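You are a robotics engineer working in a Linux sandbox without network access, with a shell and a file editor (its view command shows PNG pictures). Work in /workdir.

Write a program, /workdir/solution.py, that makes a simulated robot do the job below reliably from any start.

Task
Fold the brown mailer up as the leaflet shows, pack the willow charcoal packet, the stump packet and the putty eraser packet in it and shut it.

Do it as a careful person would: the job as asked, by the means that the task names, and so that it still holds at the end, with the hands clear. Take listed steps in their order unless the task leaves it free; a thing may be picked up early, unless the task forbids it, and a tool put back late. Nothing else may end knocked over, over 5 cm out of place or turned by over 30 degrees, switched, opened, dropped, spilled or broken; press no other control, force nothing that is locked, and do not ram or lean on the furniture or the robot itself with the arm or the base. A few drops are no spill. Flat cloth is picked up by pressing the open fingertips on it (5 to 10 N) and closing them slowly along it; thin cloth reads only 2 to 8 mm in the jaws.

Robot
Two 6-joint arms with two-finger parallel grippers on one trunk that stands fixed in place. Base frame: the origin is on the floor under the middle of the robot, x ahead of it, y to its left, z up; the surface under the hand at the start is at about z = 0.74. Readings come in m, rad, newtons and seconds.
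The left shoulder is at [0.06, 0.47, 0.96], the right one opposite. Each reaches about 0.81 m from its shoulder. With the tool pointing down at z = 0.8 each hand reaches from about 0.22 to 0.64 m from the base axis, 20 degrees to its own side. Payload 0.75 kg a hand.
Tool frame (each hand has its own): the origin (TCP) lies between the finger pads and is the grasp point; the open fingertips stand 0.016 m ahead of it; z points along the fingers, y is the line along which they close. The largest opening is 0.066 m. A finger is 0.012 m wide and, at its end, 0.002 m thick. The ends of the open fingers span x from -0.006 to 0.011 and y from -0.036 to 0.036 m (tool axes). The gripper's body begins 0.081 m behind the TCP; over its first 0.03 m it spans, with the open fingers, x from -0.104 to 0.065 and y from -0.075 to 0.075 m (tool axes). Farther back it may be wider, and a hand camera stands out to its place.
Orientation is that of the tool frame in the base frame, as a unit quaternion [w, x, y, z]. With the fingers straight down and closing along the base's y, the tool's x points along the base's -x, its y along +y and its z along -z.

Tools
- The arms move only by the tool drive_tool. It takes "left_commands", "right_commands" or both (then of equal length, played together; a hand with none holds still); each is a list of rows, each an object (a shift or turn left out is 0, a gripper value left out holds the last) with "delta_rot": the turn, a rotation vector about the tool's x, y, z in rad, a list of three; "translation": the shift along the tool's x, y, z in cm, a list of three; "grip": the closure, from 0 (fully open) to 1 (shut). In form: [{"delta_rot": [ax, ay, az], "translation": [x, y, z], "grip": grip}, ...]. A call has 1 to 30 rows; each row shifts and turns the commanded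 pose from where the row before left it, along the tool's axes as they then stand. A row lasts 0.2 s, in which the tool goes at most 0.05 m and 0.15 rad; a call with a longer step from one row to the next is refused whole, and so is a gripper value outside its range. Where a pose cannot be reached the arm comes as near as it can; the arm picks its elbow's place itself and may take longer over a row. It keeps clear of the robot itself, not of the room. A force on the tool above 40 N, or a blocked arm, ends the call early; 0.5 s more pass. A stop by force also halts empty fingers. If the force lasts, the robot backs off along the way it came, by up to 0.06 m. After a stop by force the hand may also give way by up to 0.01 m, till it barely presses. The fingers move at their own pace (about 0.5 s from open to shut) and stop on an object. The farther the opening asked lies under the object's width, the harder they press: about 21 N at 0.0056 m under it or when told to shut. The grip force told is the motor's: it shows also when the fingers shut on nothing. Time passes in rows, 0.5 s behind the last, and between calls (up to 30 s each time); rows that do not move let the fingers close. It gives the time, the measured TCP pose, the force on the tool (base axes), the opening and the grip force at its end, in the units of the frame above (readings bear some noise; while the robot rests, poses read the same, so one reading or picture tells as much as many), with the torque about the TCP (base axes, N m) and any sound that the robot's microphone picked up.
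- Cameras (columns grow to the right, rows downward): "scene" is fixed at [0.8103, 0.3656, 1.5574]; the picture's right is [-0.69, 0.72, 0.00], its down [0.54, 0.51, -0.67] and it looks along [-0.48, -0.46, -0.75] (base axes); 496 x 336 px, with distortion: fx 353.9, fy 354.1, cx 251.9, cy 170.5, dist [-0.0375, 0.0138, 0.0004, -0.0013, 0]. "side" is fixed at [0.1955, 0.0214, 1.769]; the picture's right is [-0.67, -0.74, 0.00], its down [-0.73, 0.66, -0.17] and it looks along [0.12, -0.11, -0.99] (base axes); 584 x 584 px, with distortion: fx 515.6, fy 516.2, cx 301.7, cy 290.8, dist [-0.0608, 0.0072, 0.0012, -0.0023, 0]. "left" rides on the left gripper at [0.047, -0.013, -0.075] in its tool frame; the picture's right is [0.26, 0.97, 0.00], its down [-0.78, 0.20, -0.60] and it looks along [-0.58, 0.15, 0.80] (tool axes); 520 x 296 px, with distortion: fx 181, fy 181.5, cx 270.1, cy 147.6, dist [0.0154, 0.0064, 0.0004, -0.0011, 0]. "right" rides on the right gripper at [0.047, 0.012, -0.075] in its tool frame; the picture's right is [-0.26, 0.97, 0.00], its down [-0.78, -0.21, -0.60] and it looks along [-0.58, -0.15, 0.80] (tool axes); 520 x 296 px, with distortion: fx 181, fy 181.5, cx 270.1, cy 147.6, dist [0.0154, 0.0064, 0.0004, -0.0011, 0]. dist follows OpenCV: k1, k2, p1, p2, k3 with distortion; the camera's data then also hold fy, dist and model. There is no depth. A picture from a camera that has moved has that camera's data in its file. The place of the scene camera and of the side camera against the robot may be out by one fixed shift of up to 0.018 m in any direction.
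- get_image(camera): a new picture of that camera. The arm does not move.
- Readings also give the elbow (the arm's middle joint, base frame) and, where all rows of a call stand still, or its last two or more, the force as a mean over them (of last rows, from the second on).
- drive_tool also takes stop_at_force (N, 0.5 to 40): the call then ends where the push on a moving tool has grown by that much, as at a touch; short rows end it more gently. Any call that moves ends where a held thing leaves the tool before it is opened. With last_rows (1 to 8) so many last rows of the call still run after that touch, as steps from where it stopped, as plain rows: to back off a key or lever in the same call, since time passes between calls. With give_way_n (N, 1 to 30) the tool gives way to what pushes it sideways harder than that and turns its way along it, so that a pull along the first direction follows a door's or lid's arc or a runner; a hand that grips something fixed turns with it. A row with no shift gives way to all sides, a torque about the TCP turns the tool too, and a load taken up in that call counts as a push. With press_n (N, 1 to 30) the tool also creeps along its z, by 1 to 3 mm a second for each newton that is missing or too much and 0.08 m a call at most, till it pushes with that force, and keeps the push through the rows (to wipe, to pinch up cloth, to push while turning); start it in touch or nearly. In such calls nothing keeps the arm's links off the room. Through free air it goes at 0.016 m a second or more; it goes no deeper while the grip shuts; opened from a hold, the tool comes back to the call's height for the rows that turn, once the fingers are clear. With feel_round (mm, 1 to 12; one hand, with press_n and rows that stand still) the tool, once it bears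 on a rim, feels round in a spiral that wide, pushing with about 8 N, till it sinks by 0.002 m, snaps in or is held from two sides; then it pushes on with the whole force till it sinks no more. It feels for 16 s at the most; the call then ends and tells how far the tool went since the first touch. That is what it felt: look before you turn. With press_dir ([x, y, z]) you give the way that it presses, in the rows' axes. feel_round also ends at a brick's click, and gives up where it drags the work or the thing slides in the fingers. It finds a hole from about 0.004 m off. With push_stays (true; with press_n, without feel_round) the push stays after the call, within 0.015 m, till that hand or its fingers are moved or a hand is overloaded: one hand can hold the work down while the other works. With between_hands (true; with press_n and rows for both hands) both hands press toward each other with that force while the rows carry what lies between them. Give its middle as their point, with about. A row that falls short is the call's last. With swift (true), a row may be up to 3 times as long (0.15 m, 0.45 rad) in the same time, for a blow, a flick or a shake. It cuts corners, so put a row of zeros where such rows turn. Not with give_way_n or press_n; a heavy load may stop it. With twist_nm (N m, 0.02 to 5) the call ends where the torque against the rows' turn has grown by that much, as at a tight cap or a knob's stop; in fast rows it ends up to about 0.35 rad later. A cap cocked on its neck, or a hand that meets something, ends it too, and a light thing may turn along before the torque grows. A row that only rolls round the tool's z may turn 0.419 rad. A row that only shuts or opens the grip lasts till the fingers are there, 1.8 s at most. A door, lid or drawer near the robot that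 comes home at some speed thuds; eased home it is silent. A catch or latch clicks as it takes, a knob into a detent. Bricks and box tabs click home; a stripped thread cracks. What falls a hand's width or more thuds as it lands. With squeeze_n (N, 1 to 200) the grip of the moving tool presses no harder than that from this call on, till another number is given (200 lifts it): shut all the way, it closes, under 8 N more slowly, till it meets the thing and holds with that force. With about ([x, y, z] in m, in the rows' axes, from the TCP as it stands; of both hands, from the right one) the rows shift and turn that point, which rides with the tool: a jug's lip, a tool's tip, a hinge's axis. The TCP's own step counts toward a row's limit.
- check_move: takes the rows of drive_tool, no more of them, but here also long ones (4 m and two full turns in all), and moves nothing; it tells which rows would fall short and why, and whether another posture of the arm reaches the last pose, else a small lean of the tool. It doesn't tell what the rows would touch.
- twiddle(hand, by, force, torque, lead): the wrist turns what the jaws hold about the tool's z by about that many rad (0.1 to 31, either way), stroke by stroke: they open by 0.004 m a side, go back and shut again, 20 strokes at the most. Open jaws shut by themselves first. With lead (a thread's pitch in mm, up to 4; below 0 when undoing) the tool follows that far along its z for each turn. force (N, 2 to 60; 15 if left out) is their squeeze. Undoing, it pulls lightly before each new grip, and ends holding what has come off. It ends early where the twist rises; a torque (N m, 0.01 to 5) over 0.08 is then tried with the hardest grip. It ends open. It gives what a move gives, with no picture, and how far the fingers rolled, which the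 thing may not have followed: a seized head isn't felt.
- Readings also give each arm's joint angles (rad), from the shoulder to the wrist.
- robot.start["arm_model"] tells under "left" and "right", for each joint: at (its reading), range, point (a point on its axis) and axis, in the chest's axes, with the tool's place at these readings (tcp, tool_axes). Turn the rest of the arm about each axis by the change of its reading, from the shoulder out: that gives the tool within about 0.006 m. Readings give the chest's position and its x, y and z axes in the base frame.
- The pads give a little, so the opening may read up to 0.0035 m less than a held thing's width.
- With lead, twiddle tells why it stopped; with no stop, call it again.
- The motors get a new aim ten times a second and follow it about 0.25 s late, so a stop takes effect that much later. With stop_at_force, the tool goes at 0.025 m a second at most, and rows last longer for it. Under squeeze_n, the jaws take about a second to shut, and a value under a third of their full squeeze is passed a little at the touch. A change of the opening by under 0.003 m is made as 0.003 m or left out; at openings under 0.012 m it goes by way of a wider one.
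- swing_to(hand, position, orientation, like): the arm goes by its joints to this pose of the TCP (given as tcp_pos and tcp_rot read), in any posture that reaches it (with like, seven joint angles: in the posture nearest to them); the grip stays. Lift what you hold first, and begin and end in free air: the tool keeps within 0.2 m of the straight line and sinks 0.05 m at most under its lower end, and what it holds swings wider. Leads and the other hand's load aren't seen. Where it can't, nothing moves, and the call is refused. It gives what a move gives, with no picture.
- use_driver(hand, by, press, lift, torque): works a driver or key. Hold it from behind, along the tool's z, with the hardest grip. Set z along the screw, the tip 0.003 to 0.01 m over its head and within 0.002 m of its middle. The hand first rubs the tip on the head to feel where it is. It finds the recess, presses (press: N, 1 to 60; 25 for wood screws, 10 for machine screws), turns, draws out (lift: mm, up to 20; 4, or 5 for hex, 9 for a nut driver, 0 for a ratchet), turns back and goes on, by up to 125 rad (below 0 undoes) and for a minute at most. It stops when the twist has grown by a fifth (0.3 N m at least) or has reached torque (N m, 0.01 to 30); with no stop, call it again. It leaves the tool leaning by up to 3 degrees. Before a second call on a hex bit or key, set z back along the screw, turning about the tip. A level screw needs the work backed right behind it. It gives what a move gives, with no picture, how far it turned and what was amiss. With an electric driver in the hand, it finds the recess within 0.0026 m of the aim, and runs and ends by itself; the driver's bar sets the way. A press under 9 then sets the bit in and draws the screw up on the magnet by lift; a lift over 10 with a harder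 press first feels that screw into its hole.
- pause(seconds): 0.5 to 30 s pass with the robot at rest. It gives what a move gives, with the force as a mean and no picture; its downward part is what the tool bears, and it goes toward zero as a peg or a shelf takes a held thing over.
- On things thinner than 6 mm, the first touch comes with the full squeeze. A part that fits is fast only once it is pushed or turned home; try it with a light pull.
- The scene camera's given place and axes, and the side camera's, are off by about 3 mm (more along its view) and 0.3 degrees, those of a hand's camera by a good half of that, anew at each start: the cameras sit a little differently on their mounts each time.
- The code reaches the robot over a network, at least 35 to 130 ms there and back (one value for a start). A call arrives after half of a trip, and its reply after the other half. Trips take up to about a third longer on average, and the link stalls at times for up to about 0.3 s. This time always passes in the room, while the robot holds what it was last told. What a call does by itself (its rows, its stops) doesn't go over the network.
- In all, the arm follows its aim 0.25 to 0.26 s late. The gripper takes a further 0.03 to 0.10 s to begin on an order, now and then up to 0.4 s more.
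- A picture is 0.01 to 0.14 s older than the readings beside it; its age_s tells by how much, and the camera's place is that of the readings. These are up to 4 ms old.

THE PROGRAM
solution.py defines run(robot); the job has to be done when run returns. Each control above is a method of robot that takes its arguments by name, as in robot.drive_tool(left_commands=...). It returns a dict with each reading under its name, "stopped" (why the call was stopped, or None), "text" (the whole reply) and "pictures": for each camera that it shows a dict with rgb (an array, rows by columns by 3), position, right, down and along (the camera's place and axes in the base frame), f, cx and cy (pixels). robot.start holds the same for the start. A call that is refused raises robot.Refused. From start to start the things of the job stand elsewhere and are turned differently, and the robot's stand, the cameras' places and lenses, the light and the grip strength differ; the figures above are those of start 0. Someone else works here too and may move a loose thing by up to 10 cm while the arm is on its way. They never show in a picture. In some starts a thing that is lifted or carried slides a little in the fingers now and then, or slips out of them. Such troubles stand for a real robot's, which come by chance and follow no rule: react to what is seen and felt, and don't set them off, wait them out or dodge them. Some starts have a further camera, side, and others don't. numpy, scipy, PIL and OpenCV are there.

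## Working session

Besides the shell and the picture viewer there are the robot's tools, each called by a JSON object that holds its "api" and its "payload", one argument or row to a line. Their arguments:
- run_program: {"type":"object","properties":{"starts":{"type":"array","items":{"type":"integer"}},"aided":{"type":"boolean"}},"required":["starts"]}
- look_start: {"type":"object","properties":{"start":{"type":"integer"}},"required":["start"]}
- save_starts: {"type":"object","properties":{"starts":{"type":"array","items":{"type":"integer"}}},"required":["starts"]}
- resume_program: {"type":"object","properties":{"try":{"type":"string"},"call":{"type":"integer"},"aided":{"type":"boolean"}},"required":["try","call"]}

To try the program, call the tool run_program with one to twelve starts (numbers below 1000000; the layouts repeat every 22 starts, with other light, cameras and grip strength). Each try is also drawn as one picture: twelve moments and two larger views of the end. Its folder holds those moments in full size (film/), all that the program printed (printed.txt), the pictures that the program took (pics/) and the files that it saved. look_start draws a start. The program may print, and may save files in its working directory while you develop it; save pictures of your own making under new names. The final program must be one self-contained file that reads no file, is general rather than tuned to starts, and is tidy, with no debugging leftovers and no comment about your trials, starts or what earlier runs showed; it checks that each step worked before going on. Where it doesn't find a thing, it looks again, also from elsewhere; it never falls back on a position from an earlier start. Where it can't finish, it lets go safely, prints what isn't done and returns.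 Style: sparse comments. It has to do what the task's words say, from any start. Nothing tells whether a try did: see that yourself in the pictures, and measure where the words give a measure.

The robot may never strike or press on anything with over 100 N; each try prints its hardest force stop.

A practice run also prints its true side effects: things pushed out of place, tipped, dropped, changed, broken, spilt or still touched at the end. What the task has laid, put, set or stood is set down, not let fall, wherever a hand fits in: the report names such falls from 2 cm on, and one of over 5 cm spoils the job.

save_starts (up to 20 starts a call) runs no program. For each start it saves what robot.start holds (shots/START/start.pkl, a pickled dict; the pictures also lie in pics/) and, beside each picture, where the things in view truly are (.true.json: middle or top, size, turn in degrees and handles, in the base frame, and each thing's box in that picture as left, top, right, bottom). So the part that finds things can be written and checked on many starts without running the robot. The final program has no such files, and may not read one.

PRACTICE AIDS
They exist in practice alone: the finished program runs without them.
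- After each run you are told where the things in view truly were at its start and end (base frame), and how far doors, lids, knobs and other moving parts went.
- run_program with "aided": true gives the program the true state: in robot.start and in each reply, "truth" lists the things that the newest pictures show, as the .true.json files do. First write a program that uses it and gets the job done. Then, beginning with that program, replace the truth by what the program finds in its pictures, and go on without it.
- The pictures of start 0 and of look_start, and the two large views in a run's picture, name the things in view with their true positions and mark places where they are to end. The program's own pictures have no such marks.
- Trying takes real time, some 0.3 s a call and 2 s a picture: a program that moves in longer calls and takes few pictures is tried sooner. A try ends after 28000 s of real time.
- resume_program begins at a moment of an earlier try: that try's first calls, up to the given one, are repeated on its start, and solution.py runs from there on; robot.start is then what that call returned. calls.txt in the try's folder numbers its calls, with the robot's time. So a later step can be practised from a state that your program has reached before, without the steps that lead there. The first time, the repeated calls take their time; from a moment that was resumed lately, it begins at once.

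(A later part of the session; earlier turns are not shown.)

```bash
cd /workdir
sed -n '/SAVED right_side/,$p' runs/093_start71/log.txt | cut -c1-170 | head -40; echo; sed -n '/SAVED right_side/,$p' runs/093_start68/log.txt | cut -c1-170 | head -24
```

```text
SAVED right_side call 355
station [366.2 110.8   0.1] 25.20
    lid back #359 (368 110 1.5) back=86 lid=-76 | l at [-50.6  35.1  47.1] err [ 5.9 -1.   1.3] w 2.3 | r at [115.1 -39.1  79.8] err [-8.4 10.9  5.8] w 0.0
look r #363 t760 (367 109 0.8) lid=-40 ag 0.82 | z 1 tilt 0 err [-0.5 -0.3 -0.2] 
board [ 374.9 -209.2    6.9] 0.89
spot willow charcoal 0.62 [ 364.8 -122.8    8.7] 18
     err [-2.   0.5  0.5  0. ] local [  -5.1 -231.8    0. ]
grasp 1 22 14.72
station [366.8 109.1   0.8] 14.72
spot willow charcoal
TROUBLE #370 packing the willow charcoal packet | Trouble('the willow charcoal packet is not where it was') ['<lambda>:395', 'transfer:377']
   state (367 109 0.8) front=90 back=89 lid=-40? Lfe=90 Lbe=89 Louter=90 Ltop=94 Linner=86 Rfe=90 Rbe=89? Router=90? Rtop=92 Rinner=87 | l [-50.7  34.9  46.8] w 2.3 | r [
look r #384 t788 (366 110 0.3) ag 0.83 | z -0 tilt 0 err [-0.4  0.6 -0.4] 
spot willow charcoal
spot willow charcoal
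board [ 375.6 -209.4    6.9] 0.90
spot willow charcoal 0.69 [ 365.4 -123.4    7.2] 18
     err [-1.5 -0.2 -1.   0. ] local [  -2.2 -233.8    0. ]
grasp 1 22 14.42
station [366.2 110.3   0.3] 14.42
look r #399 t805 (369 110 1.0) ag 0.83 | z -0 tilt 0 err [-0.2  0.4 -0.5] 
spot willow charcoal
TROUBLE #403 packing the willow charcoal packet | Trouble('the willow charcoal packet is not where it was') ['<lambda>:395', 'transfer:377']
   state (369 109 1.6) front=91 back=89 lid=-39? Lfe=90 Lbe=89 Louter=90 Ltop=94 Linner=85 Rfe=90 Rbe=89? Router=90? Rtop=92 Rinner=87 | l [-50.5  37.8  46.6] w 2.3 | r [
look r #417 t827 (368 112 0.4) ag 0.84 | z -0 tilt 0 err [-0.4  0.6 -0.5] 
spot willow charcoal
spot willow charcoal
board [ 375.4 -209.1    7. ] 0.89
spot willow charcoal 0.69 [ 365.2 -123.3    7.1] 18
     err [-1.6 -0.  -1.1  0. ] local [  -4.9 -235.3    0. ]
grasp 1 22 15
station [376.  94.  -7.] 27.37
look r #433 t847 (379 90 -6.7) ag 0.80 | z -0 tilt 0 err [-0.   0.5 -0.4] 
spot willow charcoal
TROUBLE #437 packing the willow charcoal packet | Trouble('the willow charcoal packet is not where it was') ['<lambda>:395', 'transfer:377']
   state (380 89 -6.2) front=91 back=89 lid=-38? Lfe=90 Lbe=89 Louter=90 Ltop=95 Linner=85 Rfe=90 Rbe=89? Router=90? Rtop=92 Rinner=85? | l [-50.6  38.7  47.1] w 2.3 | r 
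look r #451 t870 (380 93 -7.0) ag 0.82 | z 1 tilt 0 err [ 0.   0.4 -0.6] 
spot willow charcoal
spot willow charcoal
board [ 375.3 -209.     7.1] 0.90

SAVED right_side call 422
station [366.5 112.3   1.5] 25.61
    lid back #426 (366 112 1.8) back=86 lid=-79 Rbe=90 | l at [-50.2  37.1  46.9] err [ 4.8 -1.3  1. ] w 2.2 | r at [117.6 -38.1  77.5] err [-9.  10.6  3.5] w 0.0
look r #430 t862 (366 110 1.6) lid=-42 ag 0.82 | z -0 tilt 0 err [ 0.3 -2.3  0. ] 
board [ 375.9 -289.6   91.2] 0.68
spot willow charcoal 0.68 [ 460.6 -289.1   91.3] 18
     err [-7.2 -3.6 -0.3  0. ] local [  83.  -401.5    0. ]
grasp 1 22 15
station [376.  94.  -7.] 20.38
look r #439 t875 (374 95 -7.5) ag 0.83 | z -0 tilt 0 err [ 0.3 -1.1  0. ] 
spot willow charcoal 0.84 [ 461.9 -286.9   91.5] 18
     err [-5.9 -1.5 -0.1  0. ] local [ 137.4 -367.3    0. ]
spot willow charcoal 0.68 [ 431.5 -280.1   90. ] 18
     err [-6.2 -1.3 -0.6  0. ] local [ 106.5 -364.4    0. ]
TROUBLE #446 packing the willow charcoal packet | Trouble('the willow charcoal packet is not where it was') ['<lambda>:395', 'transfer:377']
   state (374 96 -7.8) front=91 back=89 lid=-40? Lfe=90 Lbe=89 Louter=90 Ltop=93 Linner=86 Rfe=90 Rbe=89? Router=90? Rtop=94 Rinner=86 | l [-50.   36.6  47. ] w 2.2 | r [
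look r #460 t902 (373 96 -7.7) ag 0.87 | z -0 tilt 0 err [ 0.3 -0.8 -0.2] 
spot willow charcoal
spot willow charcoal
board [ 376.8 -289.8   91.2] 0.74
spot willow charcoal 0.80 [ 431.  -280.1   90.4] 18
     err [-6.7 -1.3 -0.3  0. ] local [ 107.8 -365.3    0. ]
grasp 1 22 15
station [373.4  96.4  -7.7] 19.04
```

```bash
cd /workdir; sed -n '/side up/,$p' runs/093_start66/log.txt | grep -v "^located" | cut -c1-200 | head -50; echo; sed -n '/FAULT/,$p' runs/093_start67/log.txt | cut -c1-220 | head -8; grep -B3 FAULT runs/093_start67/log.txt | cut -c1-200
```

```text
    side up #212 (380 129 0.3) back=65 Lbe=91 Louter=91 Ltop=9 Linner=7 | l at [-23.3  61.  122.5] err [-0.5  0.7 -2.8] w 43.7 | r at [ 69.1 -70.7  42.4] err [ 3.3 -1.8  0.9] w 2.0
look l #219 t471 (378 129 -0.2) Louter=42 Linner=4 ag 0.84 | z 1 tilt 0 err [ 0.8 -2.2 -0.1] Linner+3 Rfe+3
station [378.3 129.2  -0.2] 20.63
    down #226 [90.3 98.8 44. ] tab [42.78, 12.09] w 48.2 at [-5.9 66.1  9.3] f/b 87 89 tilt 0 
FAULT ('rolling in the left', 'down')
TROUBLE #226 rolling in the left wall | Trouble('injected') ['action:314', 'at_side:287', 'roll_side:262', 'tab:124', 'fault:137']
look l #243 t519 (372 136 0.2) Louter=80 Linner=-3 ag 0.41 | z -0 tilt 0 err [ 1.  -2.5  0.1] back+16 Linner-21
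station [371.6 135.7   0.2] 21.62
look l #252 t532 (368 137 0.6) ag 0.59 | z 1 tilt 0 err [ 0.1 -1.9 -0. ] Linner-21
  call 258 ['stopped in row 5 (left hand): the force on the tool passed its limit at 48 N (the readings are from after the stop); the commanded pose is now the measured one']
TROUBLE #258 rolling in the left wall | Trouble('the left arm was held up (stopped in row 5 (left hand): the force on the tool passed its limit at 48 N (the readings are from after the stop); the comm
   state (373 138 0.5) front=87 back=89 Lfe=99 Lbe=91 Louter=78 Ltop=91 Linner=14 Rfe=-8? | l [-0.  66.  67.1] w 47.9 | r [ 52.8 -69.9  48.1] w 2.0
look l #278 t575 (373 155 -1.3) Louter=75 Linner=45 ag 0.43 | z -0 tilt 0 err [ 2.4 18.8 -0.2] back+19 Rfe+3
station [373.3 155.3  -1.3] 19.47
look l #287 t588 (374 164 -1.3) ag 0.55 | z 1 tilt 0 err [ 0.2 -1.4 -0.1] Linner+26
  call 293 ['stopped in row 5 (left hand): the force on the tool passed its limit at 42 N (the readings are from after the stop); the commanded pose is now the measured one']
TROUBLE #293 rolling in the left wall | Trouble('the left arm was held up (stopped in row 5 (left hand): the force on the tool passed its limit at 42 N (the readings are from after the stop); the comm
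   state (378 163 -1.5) front=85? back=92 Lfe=98 Lbe=92 Louter=47 Ltop=92 Linner=25 Rfe=-6? | l [ 1.5 67.6 65.2] w 48.2 | r [ 51.3 -76.7  46.6] w 2.2
look l #313 t631 (377 163 -2.9) Louter=53 Linner=74 ag 0.55 | z 1 tilt 0 err [ 1.3 -0.   0.2] back+17 Linner+55
station [377.3 162.8  -2.9] 18.76
look l #322 t644 (375 160 -3.2) ag 0.72 | z 1 tilt 0 err [-0.  -2.5 -0.4] Linner+57
    astride #327 [38.1 54.9 18.5] tab [114.02, 106.63] w 66.1 at [  4.7 106.6  41.3] f/b 84 90 tilt 0 
    up #329 [81.2 42.4 15.7] tab [45.62, 111.05] w 48.2 at [ 1.7 73.3 33.9] f/b 87 90 tilt 0 
    down #331 [78.4 49.8 26.9] tab [38.67, 95.39] w 51.2 at [ 3.6 71.7 12.8] f/b 87 90 tilt 0 
    down #333 [79.3 47.1 31.8] tab [36.5, 92.54] w 52.1 at [ 3.6 70.2  9.9] f/b 87 90 tilt 0 
    shut #337 [65.9 39.7 53.7] tab [52.29, 88.08] w 50.4 at [ 3.4 84.4  5.6] f/b 87 90 tilt 0 
    tilted #340 [75.  50.9 38.5] tab [38.93, 84.96] w 50.4 at [ 3.4 83.6  8.1] f/b 87 90 tilt 0 
    open #342 [75.7 40.2 49.1] tab [39.04, 85.13] w 49.3 at [ 3.5 83.5  8.2] f/b 87 90 tilt 0 
    pressed #346 [74.8  1.  57.6] tab [62.51, 115.29] w 39.8 at [ 1.1 76.7 57.9] f/b 87 89 tilt 8 
  call 347 ['stopped in row 4 (left hand): the held thing left the tool; the commanded pose is now the measured one']
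look l #359 t694 (368 138 -6.7) Louter=90 Linner=37 ag 0.42 | z -0 tilt 0 err [ 2.9 19.4  0.2] back+9
TROUBLE #360 rolling in the left wall | Trouble('it did not work in several tries') ['left_side:462', 'latch:325', 'achieve:240']
   state (365 119 -6.8) front=87 back=75 Lfe=89? Lbe=89? Louter=90? Ltop=95? Linner=37? Rfe=-9 | l [-98.7  79.9 285. ] w 65.5 | r [  70.1 -116.3  143.3] w 36.1

FAULT ('rolling in the right', 'down')
TROUBLE #328 rolling in the right wall | Trouble('injected') ['action:314', 'at_side:287', 'roll_side:262', 'tab:124', 'fault:137']
  call 332 ['stopped in row 6 (right hand): the force on the tool passed its limit at 40 N (the readings are from after the stop); the commanded pose is now the measured one']
located 2 0.02 4.62 5.74
located 3 0.03 3.73 3.97
look r #345 t742 (362 112 -0.6) Router=43 Rinner=4 ag 0.00 | z 160 tilt 78 err [ 39.7 121.1 124.7] Linner-9 Rbe+4 Router+39 Rtop-69 Rinner-37
TROUBLE #346 rolling in the right wall | Trouble('the mailer does not look as it should') ['inspect:319', 'look:94', 'look:112']
   state (325 -0 -122.5) front=91 back=90 Lfe=90 Lbe=89? Louter=90? Ltop=94? Linner=94 Rfe=88 Rbe=91 Router=4 Rtop=69 Rinner=41 | l [-150.1 -109.7  174. ] w 42.4 | r [ 12.2 -70.  279. ] w 66.0
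station [362. 112.   0.] 17.53
look r #321 t697 (362 112 -0.6) ag 0.80 | z -0 tilt 0 err [ 0.1  0.1 -0.3] Ltop+8 Linner-9
    down #328 [90.3 98.5 48. ] tab [-46.16, 9.75] w 48.0 at [ -7.7 -69.5  11.3] f/b 91 90 tilt 0 
FAULT ('rolling in the right', 'down')
```

```bash
cd /workdir && ls && ls runs | tail -20 && wc -l src/*.py
```

```text
dev
old
pics
runs
shots
solution.py
src
start0
v
089_start56
089_start58
089_start59
089_start60
089_start65
090_start44
091_start44
092_start44
093_start66
093_start67
093_start68
093_start69
093_start70
093_start71
093_start72
093_start73
093_start74
093_start75
093_start76
093_start77
  277 src/core.py
  502 src/job.py
  123 src/model.py
  129 src/plan.py
  252 src/see.py
  421 src/steps.py
 1704 total
```

```bash
cd /workdir && cat src/job.py
```

```text
from see import *
from plan import *

# Azimuth from the way out from the shoulder, tilt, roll and distance of the pictures for calibration.
SURVEY = ((0, 0, 0, 360), (-35, 25, 70, 290), (0, 40, 150, 280), (50, 30, 0, 270), (35, 25, -70, 290), (0, 15, -140, 260), (-50, 35, 0, 270))
# Where the mailer is best worked on, if there is room.
FLAT, SIDES, PACKING = (372, 225, -7), {"left": (385, 148, 0), "right": (375, 115, 0)}, (370, 90, -5)
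# Places to look at when something is searched for.
SEARCH = ((430, -240), (420, -60), (420, -420), (300, -200), (540, -200), (400, 120), (400, 300))
RIGHT_EARS = ("right back ear", "right front ear")
BOARD = (140, 260, 18)
PACKETS = {"willow charcoal": ("black", (115, 40, 16)), "stump": ("yellow", (105, 36, 16)), "putty eraser": ("blue", (50, 40, 16))}


class Seeing(Steps):
    """Gets the hands about, and keeps the model of the scene true to the pictures."""

    def __init__(self, robot):
        self.left, self.right = Arm(robot, "left"), Arm(robot, "right")
        self.left.other, self.right.other = self.right, self.left
        self.room, self.box, self.seen, self.packed = Room(), Mailer(375, 150, 0), None, {}

    def report(self, *_): pass

    def clearance(self, arm):
        """A function that tells how near the arm comes to anything at each of some joint positions."""
        others, girth = arm.other.cloud(arm.other.q_aim, arm.other.opening)
        things, forearm = cKDTree(np.vstack([self.box.surface(10), others[girth == 0]])), cKDTree(others[girth > 0])

        def gaps(joints, opening):
            points, girth = arm.cloud(joints, opening)
            near = [tree.query(points, distance_upper_bound=120)[0] for tree in (things, forearm)]
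            return (np.min([near[0], near[1] - 40, self.room.gap(points), points[..., 2] - TABLE], 0) - girth).min(-1)

        return gaps

    def travel(self, arm, pose, opening=None):
        """Through free air to pose, by the shortest of a few ways that keeps clear of everything."""
        gaps, (p0, R0), (p1, R1), routes = self.clearance(arm), arm.aim(), pose, []
        upright = [(np.array([330, 300 * arm.side, 1000]), lean(-40 * arm.side, 15))]
        for via in ([], upright):
            for up, out, back in ((0, 0, 0), (50, 0, 0), (0, 0, 50), (30, 60, 0), (110, 0, 0), (90, 120, 0)):
                shift = [0, out * arm.side, up]
                ends = [[(p + shift - R[:, 2] * back, R)] for p, R in ((p0, R0), (p1, R1))]
                ends = [end if up + back and arm.solve(*end[0])[1] > 0 else [] for end in ends]
                joints = arm.arc(ends[0] + via + ends[1] + [pose])
                cost = (np.maximum(28 - gaps(joints, max(arm.opening, opening or 0)), 0) ** 2).sum()
                routes.append((cost + 4 * len(joints), joints))
                if cost < 4:
                    break
            if cost < 4:
                break
        arm.drive(min(routes, key=lambda route: route[0])[1], opening)

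    def park(self, arm):
        self.travel(arm, (np.array([260.0, 560.0 * arm.side, 980.0]), lean(20 * arm.side, 10)), OPEN)

    def snap(self, arm):
        arm.wait(0.5)
        self.seen = View(arm, arm.call("get_image", camera=arm.name)["pictures"][arm.name])
        return self.seen

    def view(self, arm, target, azimuth=None, tilt=0, roll=0, distance=300):
        """A picture of target from about that direction and distance."""
        gaps, changes = self.clearance(arm), grid(np.arange(-60, 61, 15), [-10, 0, 10, 20, 30], [0, 40, 80])
        azimuth = self.outward(arm, target) if azimuth is None else azimuth
        for turned, tilted, farther in changes[np.argsort(length(changes * [1, 1.5, 0.5]), kind="stable")]:
            R = lean(azimuth + turned, tilt + tilted, roll)
            p = target - R @ ([43, -12 * arm.side, -91] + (distance + farther) * np.array([-0.27, 0.08 * arm.side, 0.96]))
            q, slack = arm.solve(p, R)
            if slack > 3 and gaps(q, OPEN) > 30:
                self.travel(arm, (p, R), OPEN)
                break
        return self.snap(arm)

    def outward(self, arm, target):
        return np.degrees(np.arctan2(*(target - arm.shoulder)[1::-1]))

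    def calibrate(self):
        """Finds the flat blank, and by pictures of it from all round where the hands truly are."""
        outlines = []
        for arm, attitudes in ((self.left, SURVEY[:-1]), (self.right, SURVEY), (self.left, SURVEY[-1:])):
            self.park(arm.other)
            for azimuth, tilt, roll, distance in attitudes:
                target = self.box.at(40, 0)
                view = self.view(arm, target, self.outward(arm, target) + azimuth * arm.side, tilt, roll * arm.side, distance)
                box = find_box([view], self.box, *((56, 12) if outlines else (182, 54)))
                box, outline = fit([view], box, {}, place=(0.01, 0.01, 0.01), nudge=(30, 6), reaches=(16, 12, 8, 5, 3, 2.5))
                self.report("survey", box.agreement)
                if box.agreement > 0.5:
                    outlines += outline
                    self.box, error = calibrate((self.left, self.right), outlines, self.box if len(outlines) > 1 else box)
        if len(outlines) < 11 or box.agreement <= 0.5 or error > 0.8:
            raise Trouble("the pictures of the flat mailer do not agree")
        self.room.measure(self.box)

    def look(self, arm, *loose):
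        """Finds the mailer anew, from more sides if need be; the loose creases may be at any angle."""
        views, best, expected = [], None, self.box.place
        for azimuth, tilt, distance, reach in ((-60, 25, 300, 28), (-105, 15, 340, 126), (-15, 10, 380, 210)):
            centre = self.box.at(15, 20 * arm.side, 35)
            target = (centre + np.mean([self.box.middle(name) for name in loose] or [centre], axis=0)) / 2
            views.append(self.view(arm, target, self.box.yaw + azimuth * arm.side, tilt, 0, distance))
            box = locate(views[-2:], self.box, loose, self.fixed, reach)
            self.report("located", len(views), box.agreement, *[box.doubt[name] for name in loose])
            if box.agreement > 0.4 and (best is None or box.agreement > best.agreement - 0.1):
                best, self.box = box, self.box.moved(box.place)
                surprise = len(views) == 1 and any(abs(box.angles[name] - self.box.angles[name]) > 18 for name in loose)
                if box.agreement > 0.55 and all(box.doubt[name] < 2.5 for name in loose[:2]) and not surprise:
                    break
        if best is None:
            raise Trouble("the mailer does not look as it should")
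        self.box, self.watcher = best, arm
        if arm.other.holds and length((best.place - expected) * [1, 1, 2]) > 35:
            raise Trouble("the mailer is not held as it should be")

    def spot_board(self, view):
        wood = view.likeness("wood") * (view.heights(self.box) < 0)
        place, quality = find_block(view, wood, BOARD, 0, ((self.room.near, self.room.far), (-600, 200)))
        self.report("board", place, quality)
        if quality > 0.5:
            self.room.board = place
        return place, quality

    def find_board(self):
        for x, y in SEARCH:
            place, quality = self.spot_board(self.view(self.right, np.array([x, y, TABLE]), distance=400))
            if 0.2 < quality < 0.8:
                quality = self.spot_board(self.view(self.right, np.r_[place[:2], TABLE], distance=380))[1]
            if quality > 0.5:
                return
        raise Trouble("the board with the packets is not to be seen")

    def levels(self, place):
        """The heights at which a packet may lie at that place."""
        p = np.r_[place[:2], TABLE]
        if (abs(self.box.local(p)[:2]) < (50, 82)).all():
            return [CARD + 16 * layer for layer in range(len(self.packed) + 1)]
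        beyond = (abs((p[:2] - self.room.board[:2]) @ rz(np.radians(self.room.board[2]))[:2, :2]) - np.divide(BOARD[:2], 2)).max()
        return [BOARD[2]] * int(beyond < 12) + [0] * int(beyond > -12)

    def spot(self, view, name, near=None):
        """The packet's place and level in this view, or None."""
        (colour, size), heights = PACKETS[name], view.heights(self.box)
        spans = ((self.room.near, self.room.far + 30), (-620, 420)) if near is None else near[:2, None] + [-50, 50]
        likeness, found = view.likeness(colour), []
        for level in {*self.levels(self.box.place), 0, BOARD[2]} if near is None else self.levels(near):
            place, quality = find_block(view, likeness * (heights < level + size[2]), size, level, spans)
            if level in self.levels(place) and quality > 0.45:
                found.append((quality, place, level))
        self.report("spot", name, *[x for one in found for x in one])
        return max(found, key=lambda one: one[0])[1:] if found else None

    def find_packet(self, name):
        for x, y in (self.room.board[:2], self.box.place[:2], *SEARCH):
            view = self.view(self.right, np.array([x, y, TABLE + 20]), distance=340)
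            self.spot_board(view)
            found = self.spot(view, name)
            if found:
                return found
        raise Trouble(f"the {name} packet is not to be seen")


class Job(Seeing):
    doing, setbacks, source = "starting", 0, None

    def room_for(self, *script):
        return Rehearsal(self, script).margins(self.box.place[None])[0]

    def shift(self, home, *script, avoid=None):
        """Slides the held box to where there is room for the steps of script; tells whether it moved."""
        place, margin = Rehearsal(self, script).best_place(self.box.place, home, avoid)
        self.report("station", place, margin)
        moving = length(place - self.box.place) > 0
        if moving:
            self.carry(self.left if self.left.holds else self.right, place=place)
        return moving

    def station(self, home, *script, avoid=None):
        """As shift, and leaves the box's place freshly seen by the free hand."""
        holder = self.left if self.left.holds else self.right
        for _ in range(3):
            if not self.shift(home, *script, avoid=avoid) and self.watcher is holder.other:
                return
            self.lift(holder, -2)
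            self.look(holder.other)
            if self.room_for(*script) > 4:
                return

    def grip(self, arm, panel, home):
        """Has arm hold the panel; where it has no room for that, the other hand first slides the box."""
        if arm.holds:
            return
        if self.room_for((Steps.hold, arm, panel)) < min(5, self.room_for((Steps.hold, arm.other, "front"))):
            self.hold(arm.other, "front")
            self.shift(home, (Steps.hold, arm, panel))
            self.let_go(arm.other)
            self.look(arm.other)
        self.hold(arm, panel)

    def free_hands(self):
        """Lets go and backs out, from wherever a step broke off."""
        self.expect({name: min(angle, 103) for name, angle in self.box.angles.items()})
        for arm in sorted((self.left, self.right), key=lambda arm: arm.holds is not None):
            arm.pressing, arm.holds = False, None
            arm.sync()
            with suppress(Trouble):
                if len(arm.load) and arm.width > 20:
                    self.rise(arm, 115)
                    self.travel(arm, (self.source[0] + UP * 90, self.source[1]))
                    self.set_down(*self.source)
            arm.load = arm.load[:0]
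            for height in (0, 170):
                with suppress(Trouble):
                    if arm.now()[0][2] < TABLE + 230:
                        arm.jaws(min(max(arm.opening, arm.width + 12, 30), OPEN))
                        self.rise(arm, height, 35)
                arm.sync()

    def achieve(self, what, action, inspect=None, done=None):
        """Repeats action till inspect has shown it to be done; without these two, till it ends without trouble."""
        self.doing, self.setbacks, informed = what, 0, True
        for _ in range(7):
            try:
                if informed:
                    if done and done():
                        return
                    informed = False
                    action()
                    if not done:
                        return
                if inspect:
                    inspect()
                informed = True
            except Trouble as trouble:
                print(f"{what}: {trouble}")
                self.setbacks += 1
                self.free_hands()
        if not (done and informed and done()):
            raise Trouble("it did not work in several tries")

    def crease(self, panel, least, arm, action, *loose):
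        self.achieve(f"folding the {panel} panel", action, lambda: self.look(arm, panel, *loose), lambda: self.box.angles[panel] > least)

    def room_at_ear(self, wall):
        return self.room_for((Steps.pinch_ear, wall), (Steps.take_ear, wall), (Steps.drop_ear,))

    def start_ear(self, wall):
        ear = f"left {wall} ear"
        for tilt in (2.4, 2.0, 2.8, 2.4):
            if self.box.angles[ear] > (20 if self.setbacks else 12.5):
                break
            self.pinch_ear(wall, tilt)
            self.look(self.left, ear)
        self.take_ear(wall)

    def make_room(self):
        """Brings the flat blank nearer to where the left hand can get at its back ear."""
        if self.room_at_ear("front") > 4:
            self.start_ear("front")
            self.shift(FLAT, (Steps.drop_ear,), (Steps.pinch_ear, "back"), (Steps.take_ear, "back"))
            self.drop_ear()
        else:
            self.drag(np.r_[(FLAT - self.box.place)[:2] / 2, 0])

    def start_wall(self, wall):
        self.start_ear(wall)
        then = [(Steps.pinch_ear, "front"), (Steps.take_ear, "front")] if wall == "back" else []
        self.shift(FLAT, (Steps.raise_wall, wall), (Steps.fold_wall, wall), *then)
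        self.raise_wall(wall)

    def first_ear(self):
        L, R, home = self.left, self.right, SIDES["left"]
        self.grip(R, "front", home)
        self.station(home, (Steps.carry, R, 79), (Steps.sweep_ear, L, "front"), (Steps.carry, R, 89), (Steps.let_go, R), (Steps.hold, R, "back"))
        self.carry(R, 79)
        self.look(L)
        self.sweep_ear(L, "front")
        self.carry(R, 89)
        self.let_go(R)

    def at_side(self, arm, step, *arguments, then=()):
        """Does a step at the arm's side of the box, while the other hand holds it."""
        holder, home = arm.other, SIDES[arm.name]
        self.grip(holder, "back" if holder is self.right else "front", home)
        self.station(home, (step, arm, *arguments), *then)
        step(self, arm, *arguments)

    def start_side(self, arm):
        self.at_side(arm, Steps.raise_side)
        if arm is self.left:
            self.carry(arm.other, 89)
        self.lift(arm.other, -2)

    def least(self, panels):
        return min(self.box.angles[panel] for panel in panels)

    def right_ear(self):
        self.at_side(self.right, Steps.sweep_ear, "back" if self.box.angles["right back ear"] <= 78 else "front")

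    def start_right_side(self):
        """An ear that stands out would block the rising wall."""
        if self.least(RIGHT_EARS) <= 78:
            self.right_ear()
        else:
            self.start_side(self.right)

    def latch(self, arm):
        outer, top, inner = (f"{arm.name} {panel}" for panel in ("outer", "top", "inner"))
        clicks, tries = arm.clicks, []

        def action():
            tries.append(arm)
            self.at_side(arm, Steps.roll_side, then=[(Steps.let_go, arm.other)])
            if arm is self.left:
                self.let_go(arm.other)

        def inspect():
            self.look(arm, *(() if arm.clicks > clicks else (outer, inner)))

        def done():
            angles = self.box.angles
            return arm.clicks > clicks or len(tries) > 1 and angles[outer] > 82 and angles[top] + angles[inner] > 165

        self.achieve(f"rolling in the {arm.name} wall", action, inspect, done)
        self.expect(latched(arm.name))
        self.fixed |= set(latched(arm.name))

    def open_lid(self):
        self.grip(self.left, "front", PACKING)
        self.station(PACKING, (Steps.bend_lid,))
        self.bend_lid()

    def accept(self, name, place, level):
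        """Counts the packet as packed if it lies inside the box, clear of the walls and the lid."""
        if (abs(self.box.local(cuboid(PACKETS[name][1], place, level))) < (46, 75, 58)).all():
            self.packed[name] = place
        return name in self.packed

    def choose_grasp(self, p, yaw, level, inside):
        """The hand's attitude for taking a packet at p, and its tilt in the box; moves the box to where both have room."""
        arm, options, plans = self.right, [], []
        for end, tilt, skew in grid((0, 180), (22, 28, 34)[:len(self.packed) + 1], (0, -10, 10)):
            R = lean(yaw + end, tilt, 180, skew)
            slack = min(arm.solve(p, R)[1], arm.solve(p + UP * 80, R)[1], 15)
            options.append((slack - abs(wrap(yaw + end - self.box.yaw - 90)) / 60 - tilt / 6 - abs(skew) / 2, slack, R, tilt))
        options.sort(key=lambda option: -option[0])
        if inside:
            return options[0][2:]
        for _, slack, R, tilt in options[:6]:
            way = np.vstack([arm.hand(OPEN) @ R.T + p + UP * height for height in range(0, 101, 20)])
            margin = Rehearsal(self, [(Steps.put, level, tilt)]).best_place(self.box.place, PACKING, way)[1]
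            plans.append((min(slack, margin), way, R, tilt))
            if plans[-1][0] > 8:
                break
        way, R, tilt = max(plans, key=lambda plan: plan[0])[1:]
        self.report("grasp", len(plans), tilt, max(plan[0] for plan in plans))
        self.station(PACKING, (Steps.put, level, tilt), avoid=way)
        return R, tilt

    def transfer(self, name):
        """Takes a packet from wherever it lies, by its long sides, and sets it on the others in the box."""
        arm, size, goal = self.right, PACKETS[name][1], CARD + 16 * len(self.packed)
        self.grip(self.left, "front", PACKING)
        place, level = self.find_packet(name)
        if self.accept(name, place, level):
            return
        p, inside = np.r_[place[:2], TABLE + level + 7], self.levels(place)[0] == CARD
        R, tilt = self.choose_grasp(p, place[2], goal, inside)
        self.travel(arm, (p + UP * 75, R), size[1] + (10 if inside else 22))
        for leeway in (25, 8):
            found = self.spot(self.snap(arm), name, place)
            if found and self.accept(name, *found):
                return self.rise(arm, 135)
            turned = wrap(found[0][2] - place[2], 180) if found else 0
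            if not found or length(found[0][:2] - place[:2]) > leeway or abs(turned) > leeway:
                raise Trouble(f"the {name} packet is not where it was")
            place, level = found
            p, R = np.r_[place[:2], TABLE + level + 7], rz(np.radians(turned)) @ R
            arm.move((p + UP * 30, R))
        self.pick(p, R, size[1])
        arm.load, self.source = (cuboid(size, place, level) - p) @ R, (p, R)
        arm.move((p + UP * 20, R), (np.r_[p[:2], TABLE + 100], R), step=15)
        self.put(goal, tilt)

    def pack(self, name):
        def inspect():
            self.look(self.right)
            for again in (False, True):
                view = self.view(self.right, self.box.at(0, 0, 20), self.box.yaw + 20) if again else self.seen
                found = self.spot(view, name, self.box.place)
                if name in self.packed or found and self.accept(name, *found):
                    return

        self.achieve(f"packing the {name} packet", lambda: self.transfer(name), inspect, lambda: name in self.packed)

    def ready_lid(self):
        L, R = self.left, self.right
        self.grip(L, "front", PACKING)
        self.station(SIDES["right"], (Steps.let_go, L), (Steps.hold, R, "lid"), (Steps.bend, L, "tuck", 138), (Steps.hold, L, "lid"),
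                     (Steps.let_go, R), (Steps.carry, L, 0), (Steps.bend, R, "right wing", 66), (Steps.fold_wing, R, True), (Steps.let_go, L),
                     (Steps.bend, L, "left wing", 66), (Steps.fold_wing, L), (Steps.carry, R, 28), (Steps.fold_tuck,), (Steps.let_go, R),
                     (Steps.shut_lid,))
        self.let_go(L)
        self.look(R, "lid")

    def start_tuck(self):
        if not self.right.holds:
            self.hold(self.right, "lid")
        self.look(self.left, "lid")
        self.bend(self.left, "tuck", 138)

    def wing(self, arm):
        panel = arm.name + " wing"
        self.carry(arm.other, 0)
        self.look(arm)
        if self.box.angles[panel] < 22:
            self.bend(arm, panel, 66)
        self.fold_wing(arm, keep=arm is self.right)

    def right_wing(self):
        """Ends with the right hand holding the lid and its folded wing together."""
        L, R = self.left, self.right
        self.hold(L, "lid" if self.box.angles["left wing"] < 20 else "tuck")
        if R.holds:
            self.let_go(R)
        L.holds = "lid"
        self.wing(R)
        self.let_go(L)

    def left_wing(self):
        if not self.right.holds:
            self.right_wing()
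        self.wing(self.left)

    def close(self):
        L, R = self.left, self.right
        if self.box.angles["lid"] > 62:
            return self.press_lid()
        if not R.holds:
            self.look(L, "lid", "tuck")
            self.right_wing()
        self.carry(R, 28)
        self.look(L, "lid", "tuck")
        self.fold_tuck()
        self.let_go(R)
        self.shut_lid()

    def walls(self):
        L = self.left
        self.achieve("making room", self.make_room, lambda: self.look(L, "left front ear"),
                     lambda: self.room_at_ear("back") > np.clip(self.room_at_ear("front"), 4, 8))
        for wall, upright, dwell in (("back", 62, 0), ("front", 81, 25)):
            self.crease(wall, 11, L, partial(self.start_wall, wall), f"left {wall} ear")
            self.crease(wall, upright, L, partial(self.fold_wall, wall, dwell), f"left {wall} ear")

    def left_side(self):
        L = self.left
        self.crease("left front ear", 80, L, self.first_ear)
        self.crease("left back ear", 62, L, partial(self.at_side, L, Steps.sweep_ear, "back", 12))
        self.crease("left outer", 25, L, partial(self.start_side, L), "left inner")
        self.latch(L)

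    def right_side(self):
        R = self.right
        self.achieve("finding the board", self.find_board)
        self.crease("right back ear", 78, R, self.right_ear)
        self.achieve("folding the right ears", self.right_ear, lambda: self.look(R, *RIGHT_EARS), lambda: self.least(RIGHT_EARS) > 78)
        self.crease("right outer", 25, R, self.start_right_side, "right inner", *RIGHT_EARS)
        self.latch(R)

    def packets(self):
        self.achieve("bending the lid back", self.open_lid, lambda: self.look(self.right, "lid"), lambda: self.box.angles["lid"] < -25)
        for name in PACKETS:
            self.pack(name)

    def lid(self):
        L, R = self.left, self.right
        self.achieve("making room for the lid", self.ready_lid, lambda: self.look(R, "lid"))
        self.crease("tuck", 35, L, self.start_tuck, "lid")
        self.achieve("folding the right wing", self.right_wing, lambda: R.holds or self.look(R, "lid", "right wing"),
                     lambda: self.box.angles["right wing"] > 78)
        self.crease("left wing", 76, L, self.left_wing, "lid")
        self.crease("lid", 84, L, self.close)

    def begin(self):
        self.achieve("finding the mailer", self.calibrate)
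        self.achieve("finding the board", self.find_board)


def run(robot):
    job = Job(robot)
    try:
        for part in (job.begin, job.walls, job.left_side, job.right_side, job.packets, job.lid):
            part()
        print("The mailer is folded, packed and shut.")
    except Exception as error:
        print(f"Not done: {job.doing}, and all that comes after it ({error}).")
        job.free_hands()
    for arm in (job.left, job.right):
        with suppress(Trouble):
            job.park(arm)
```

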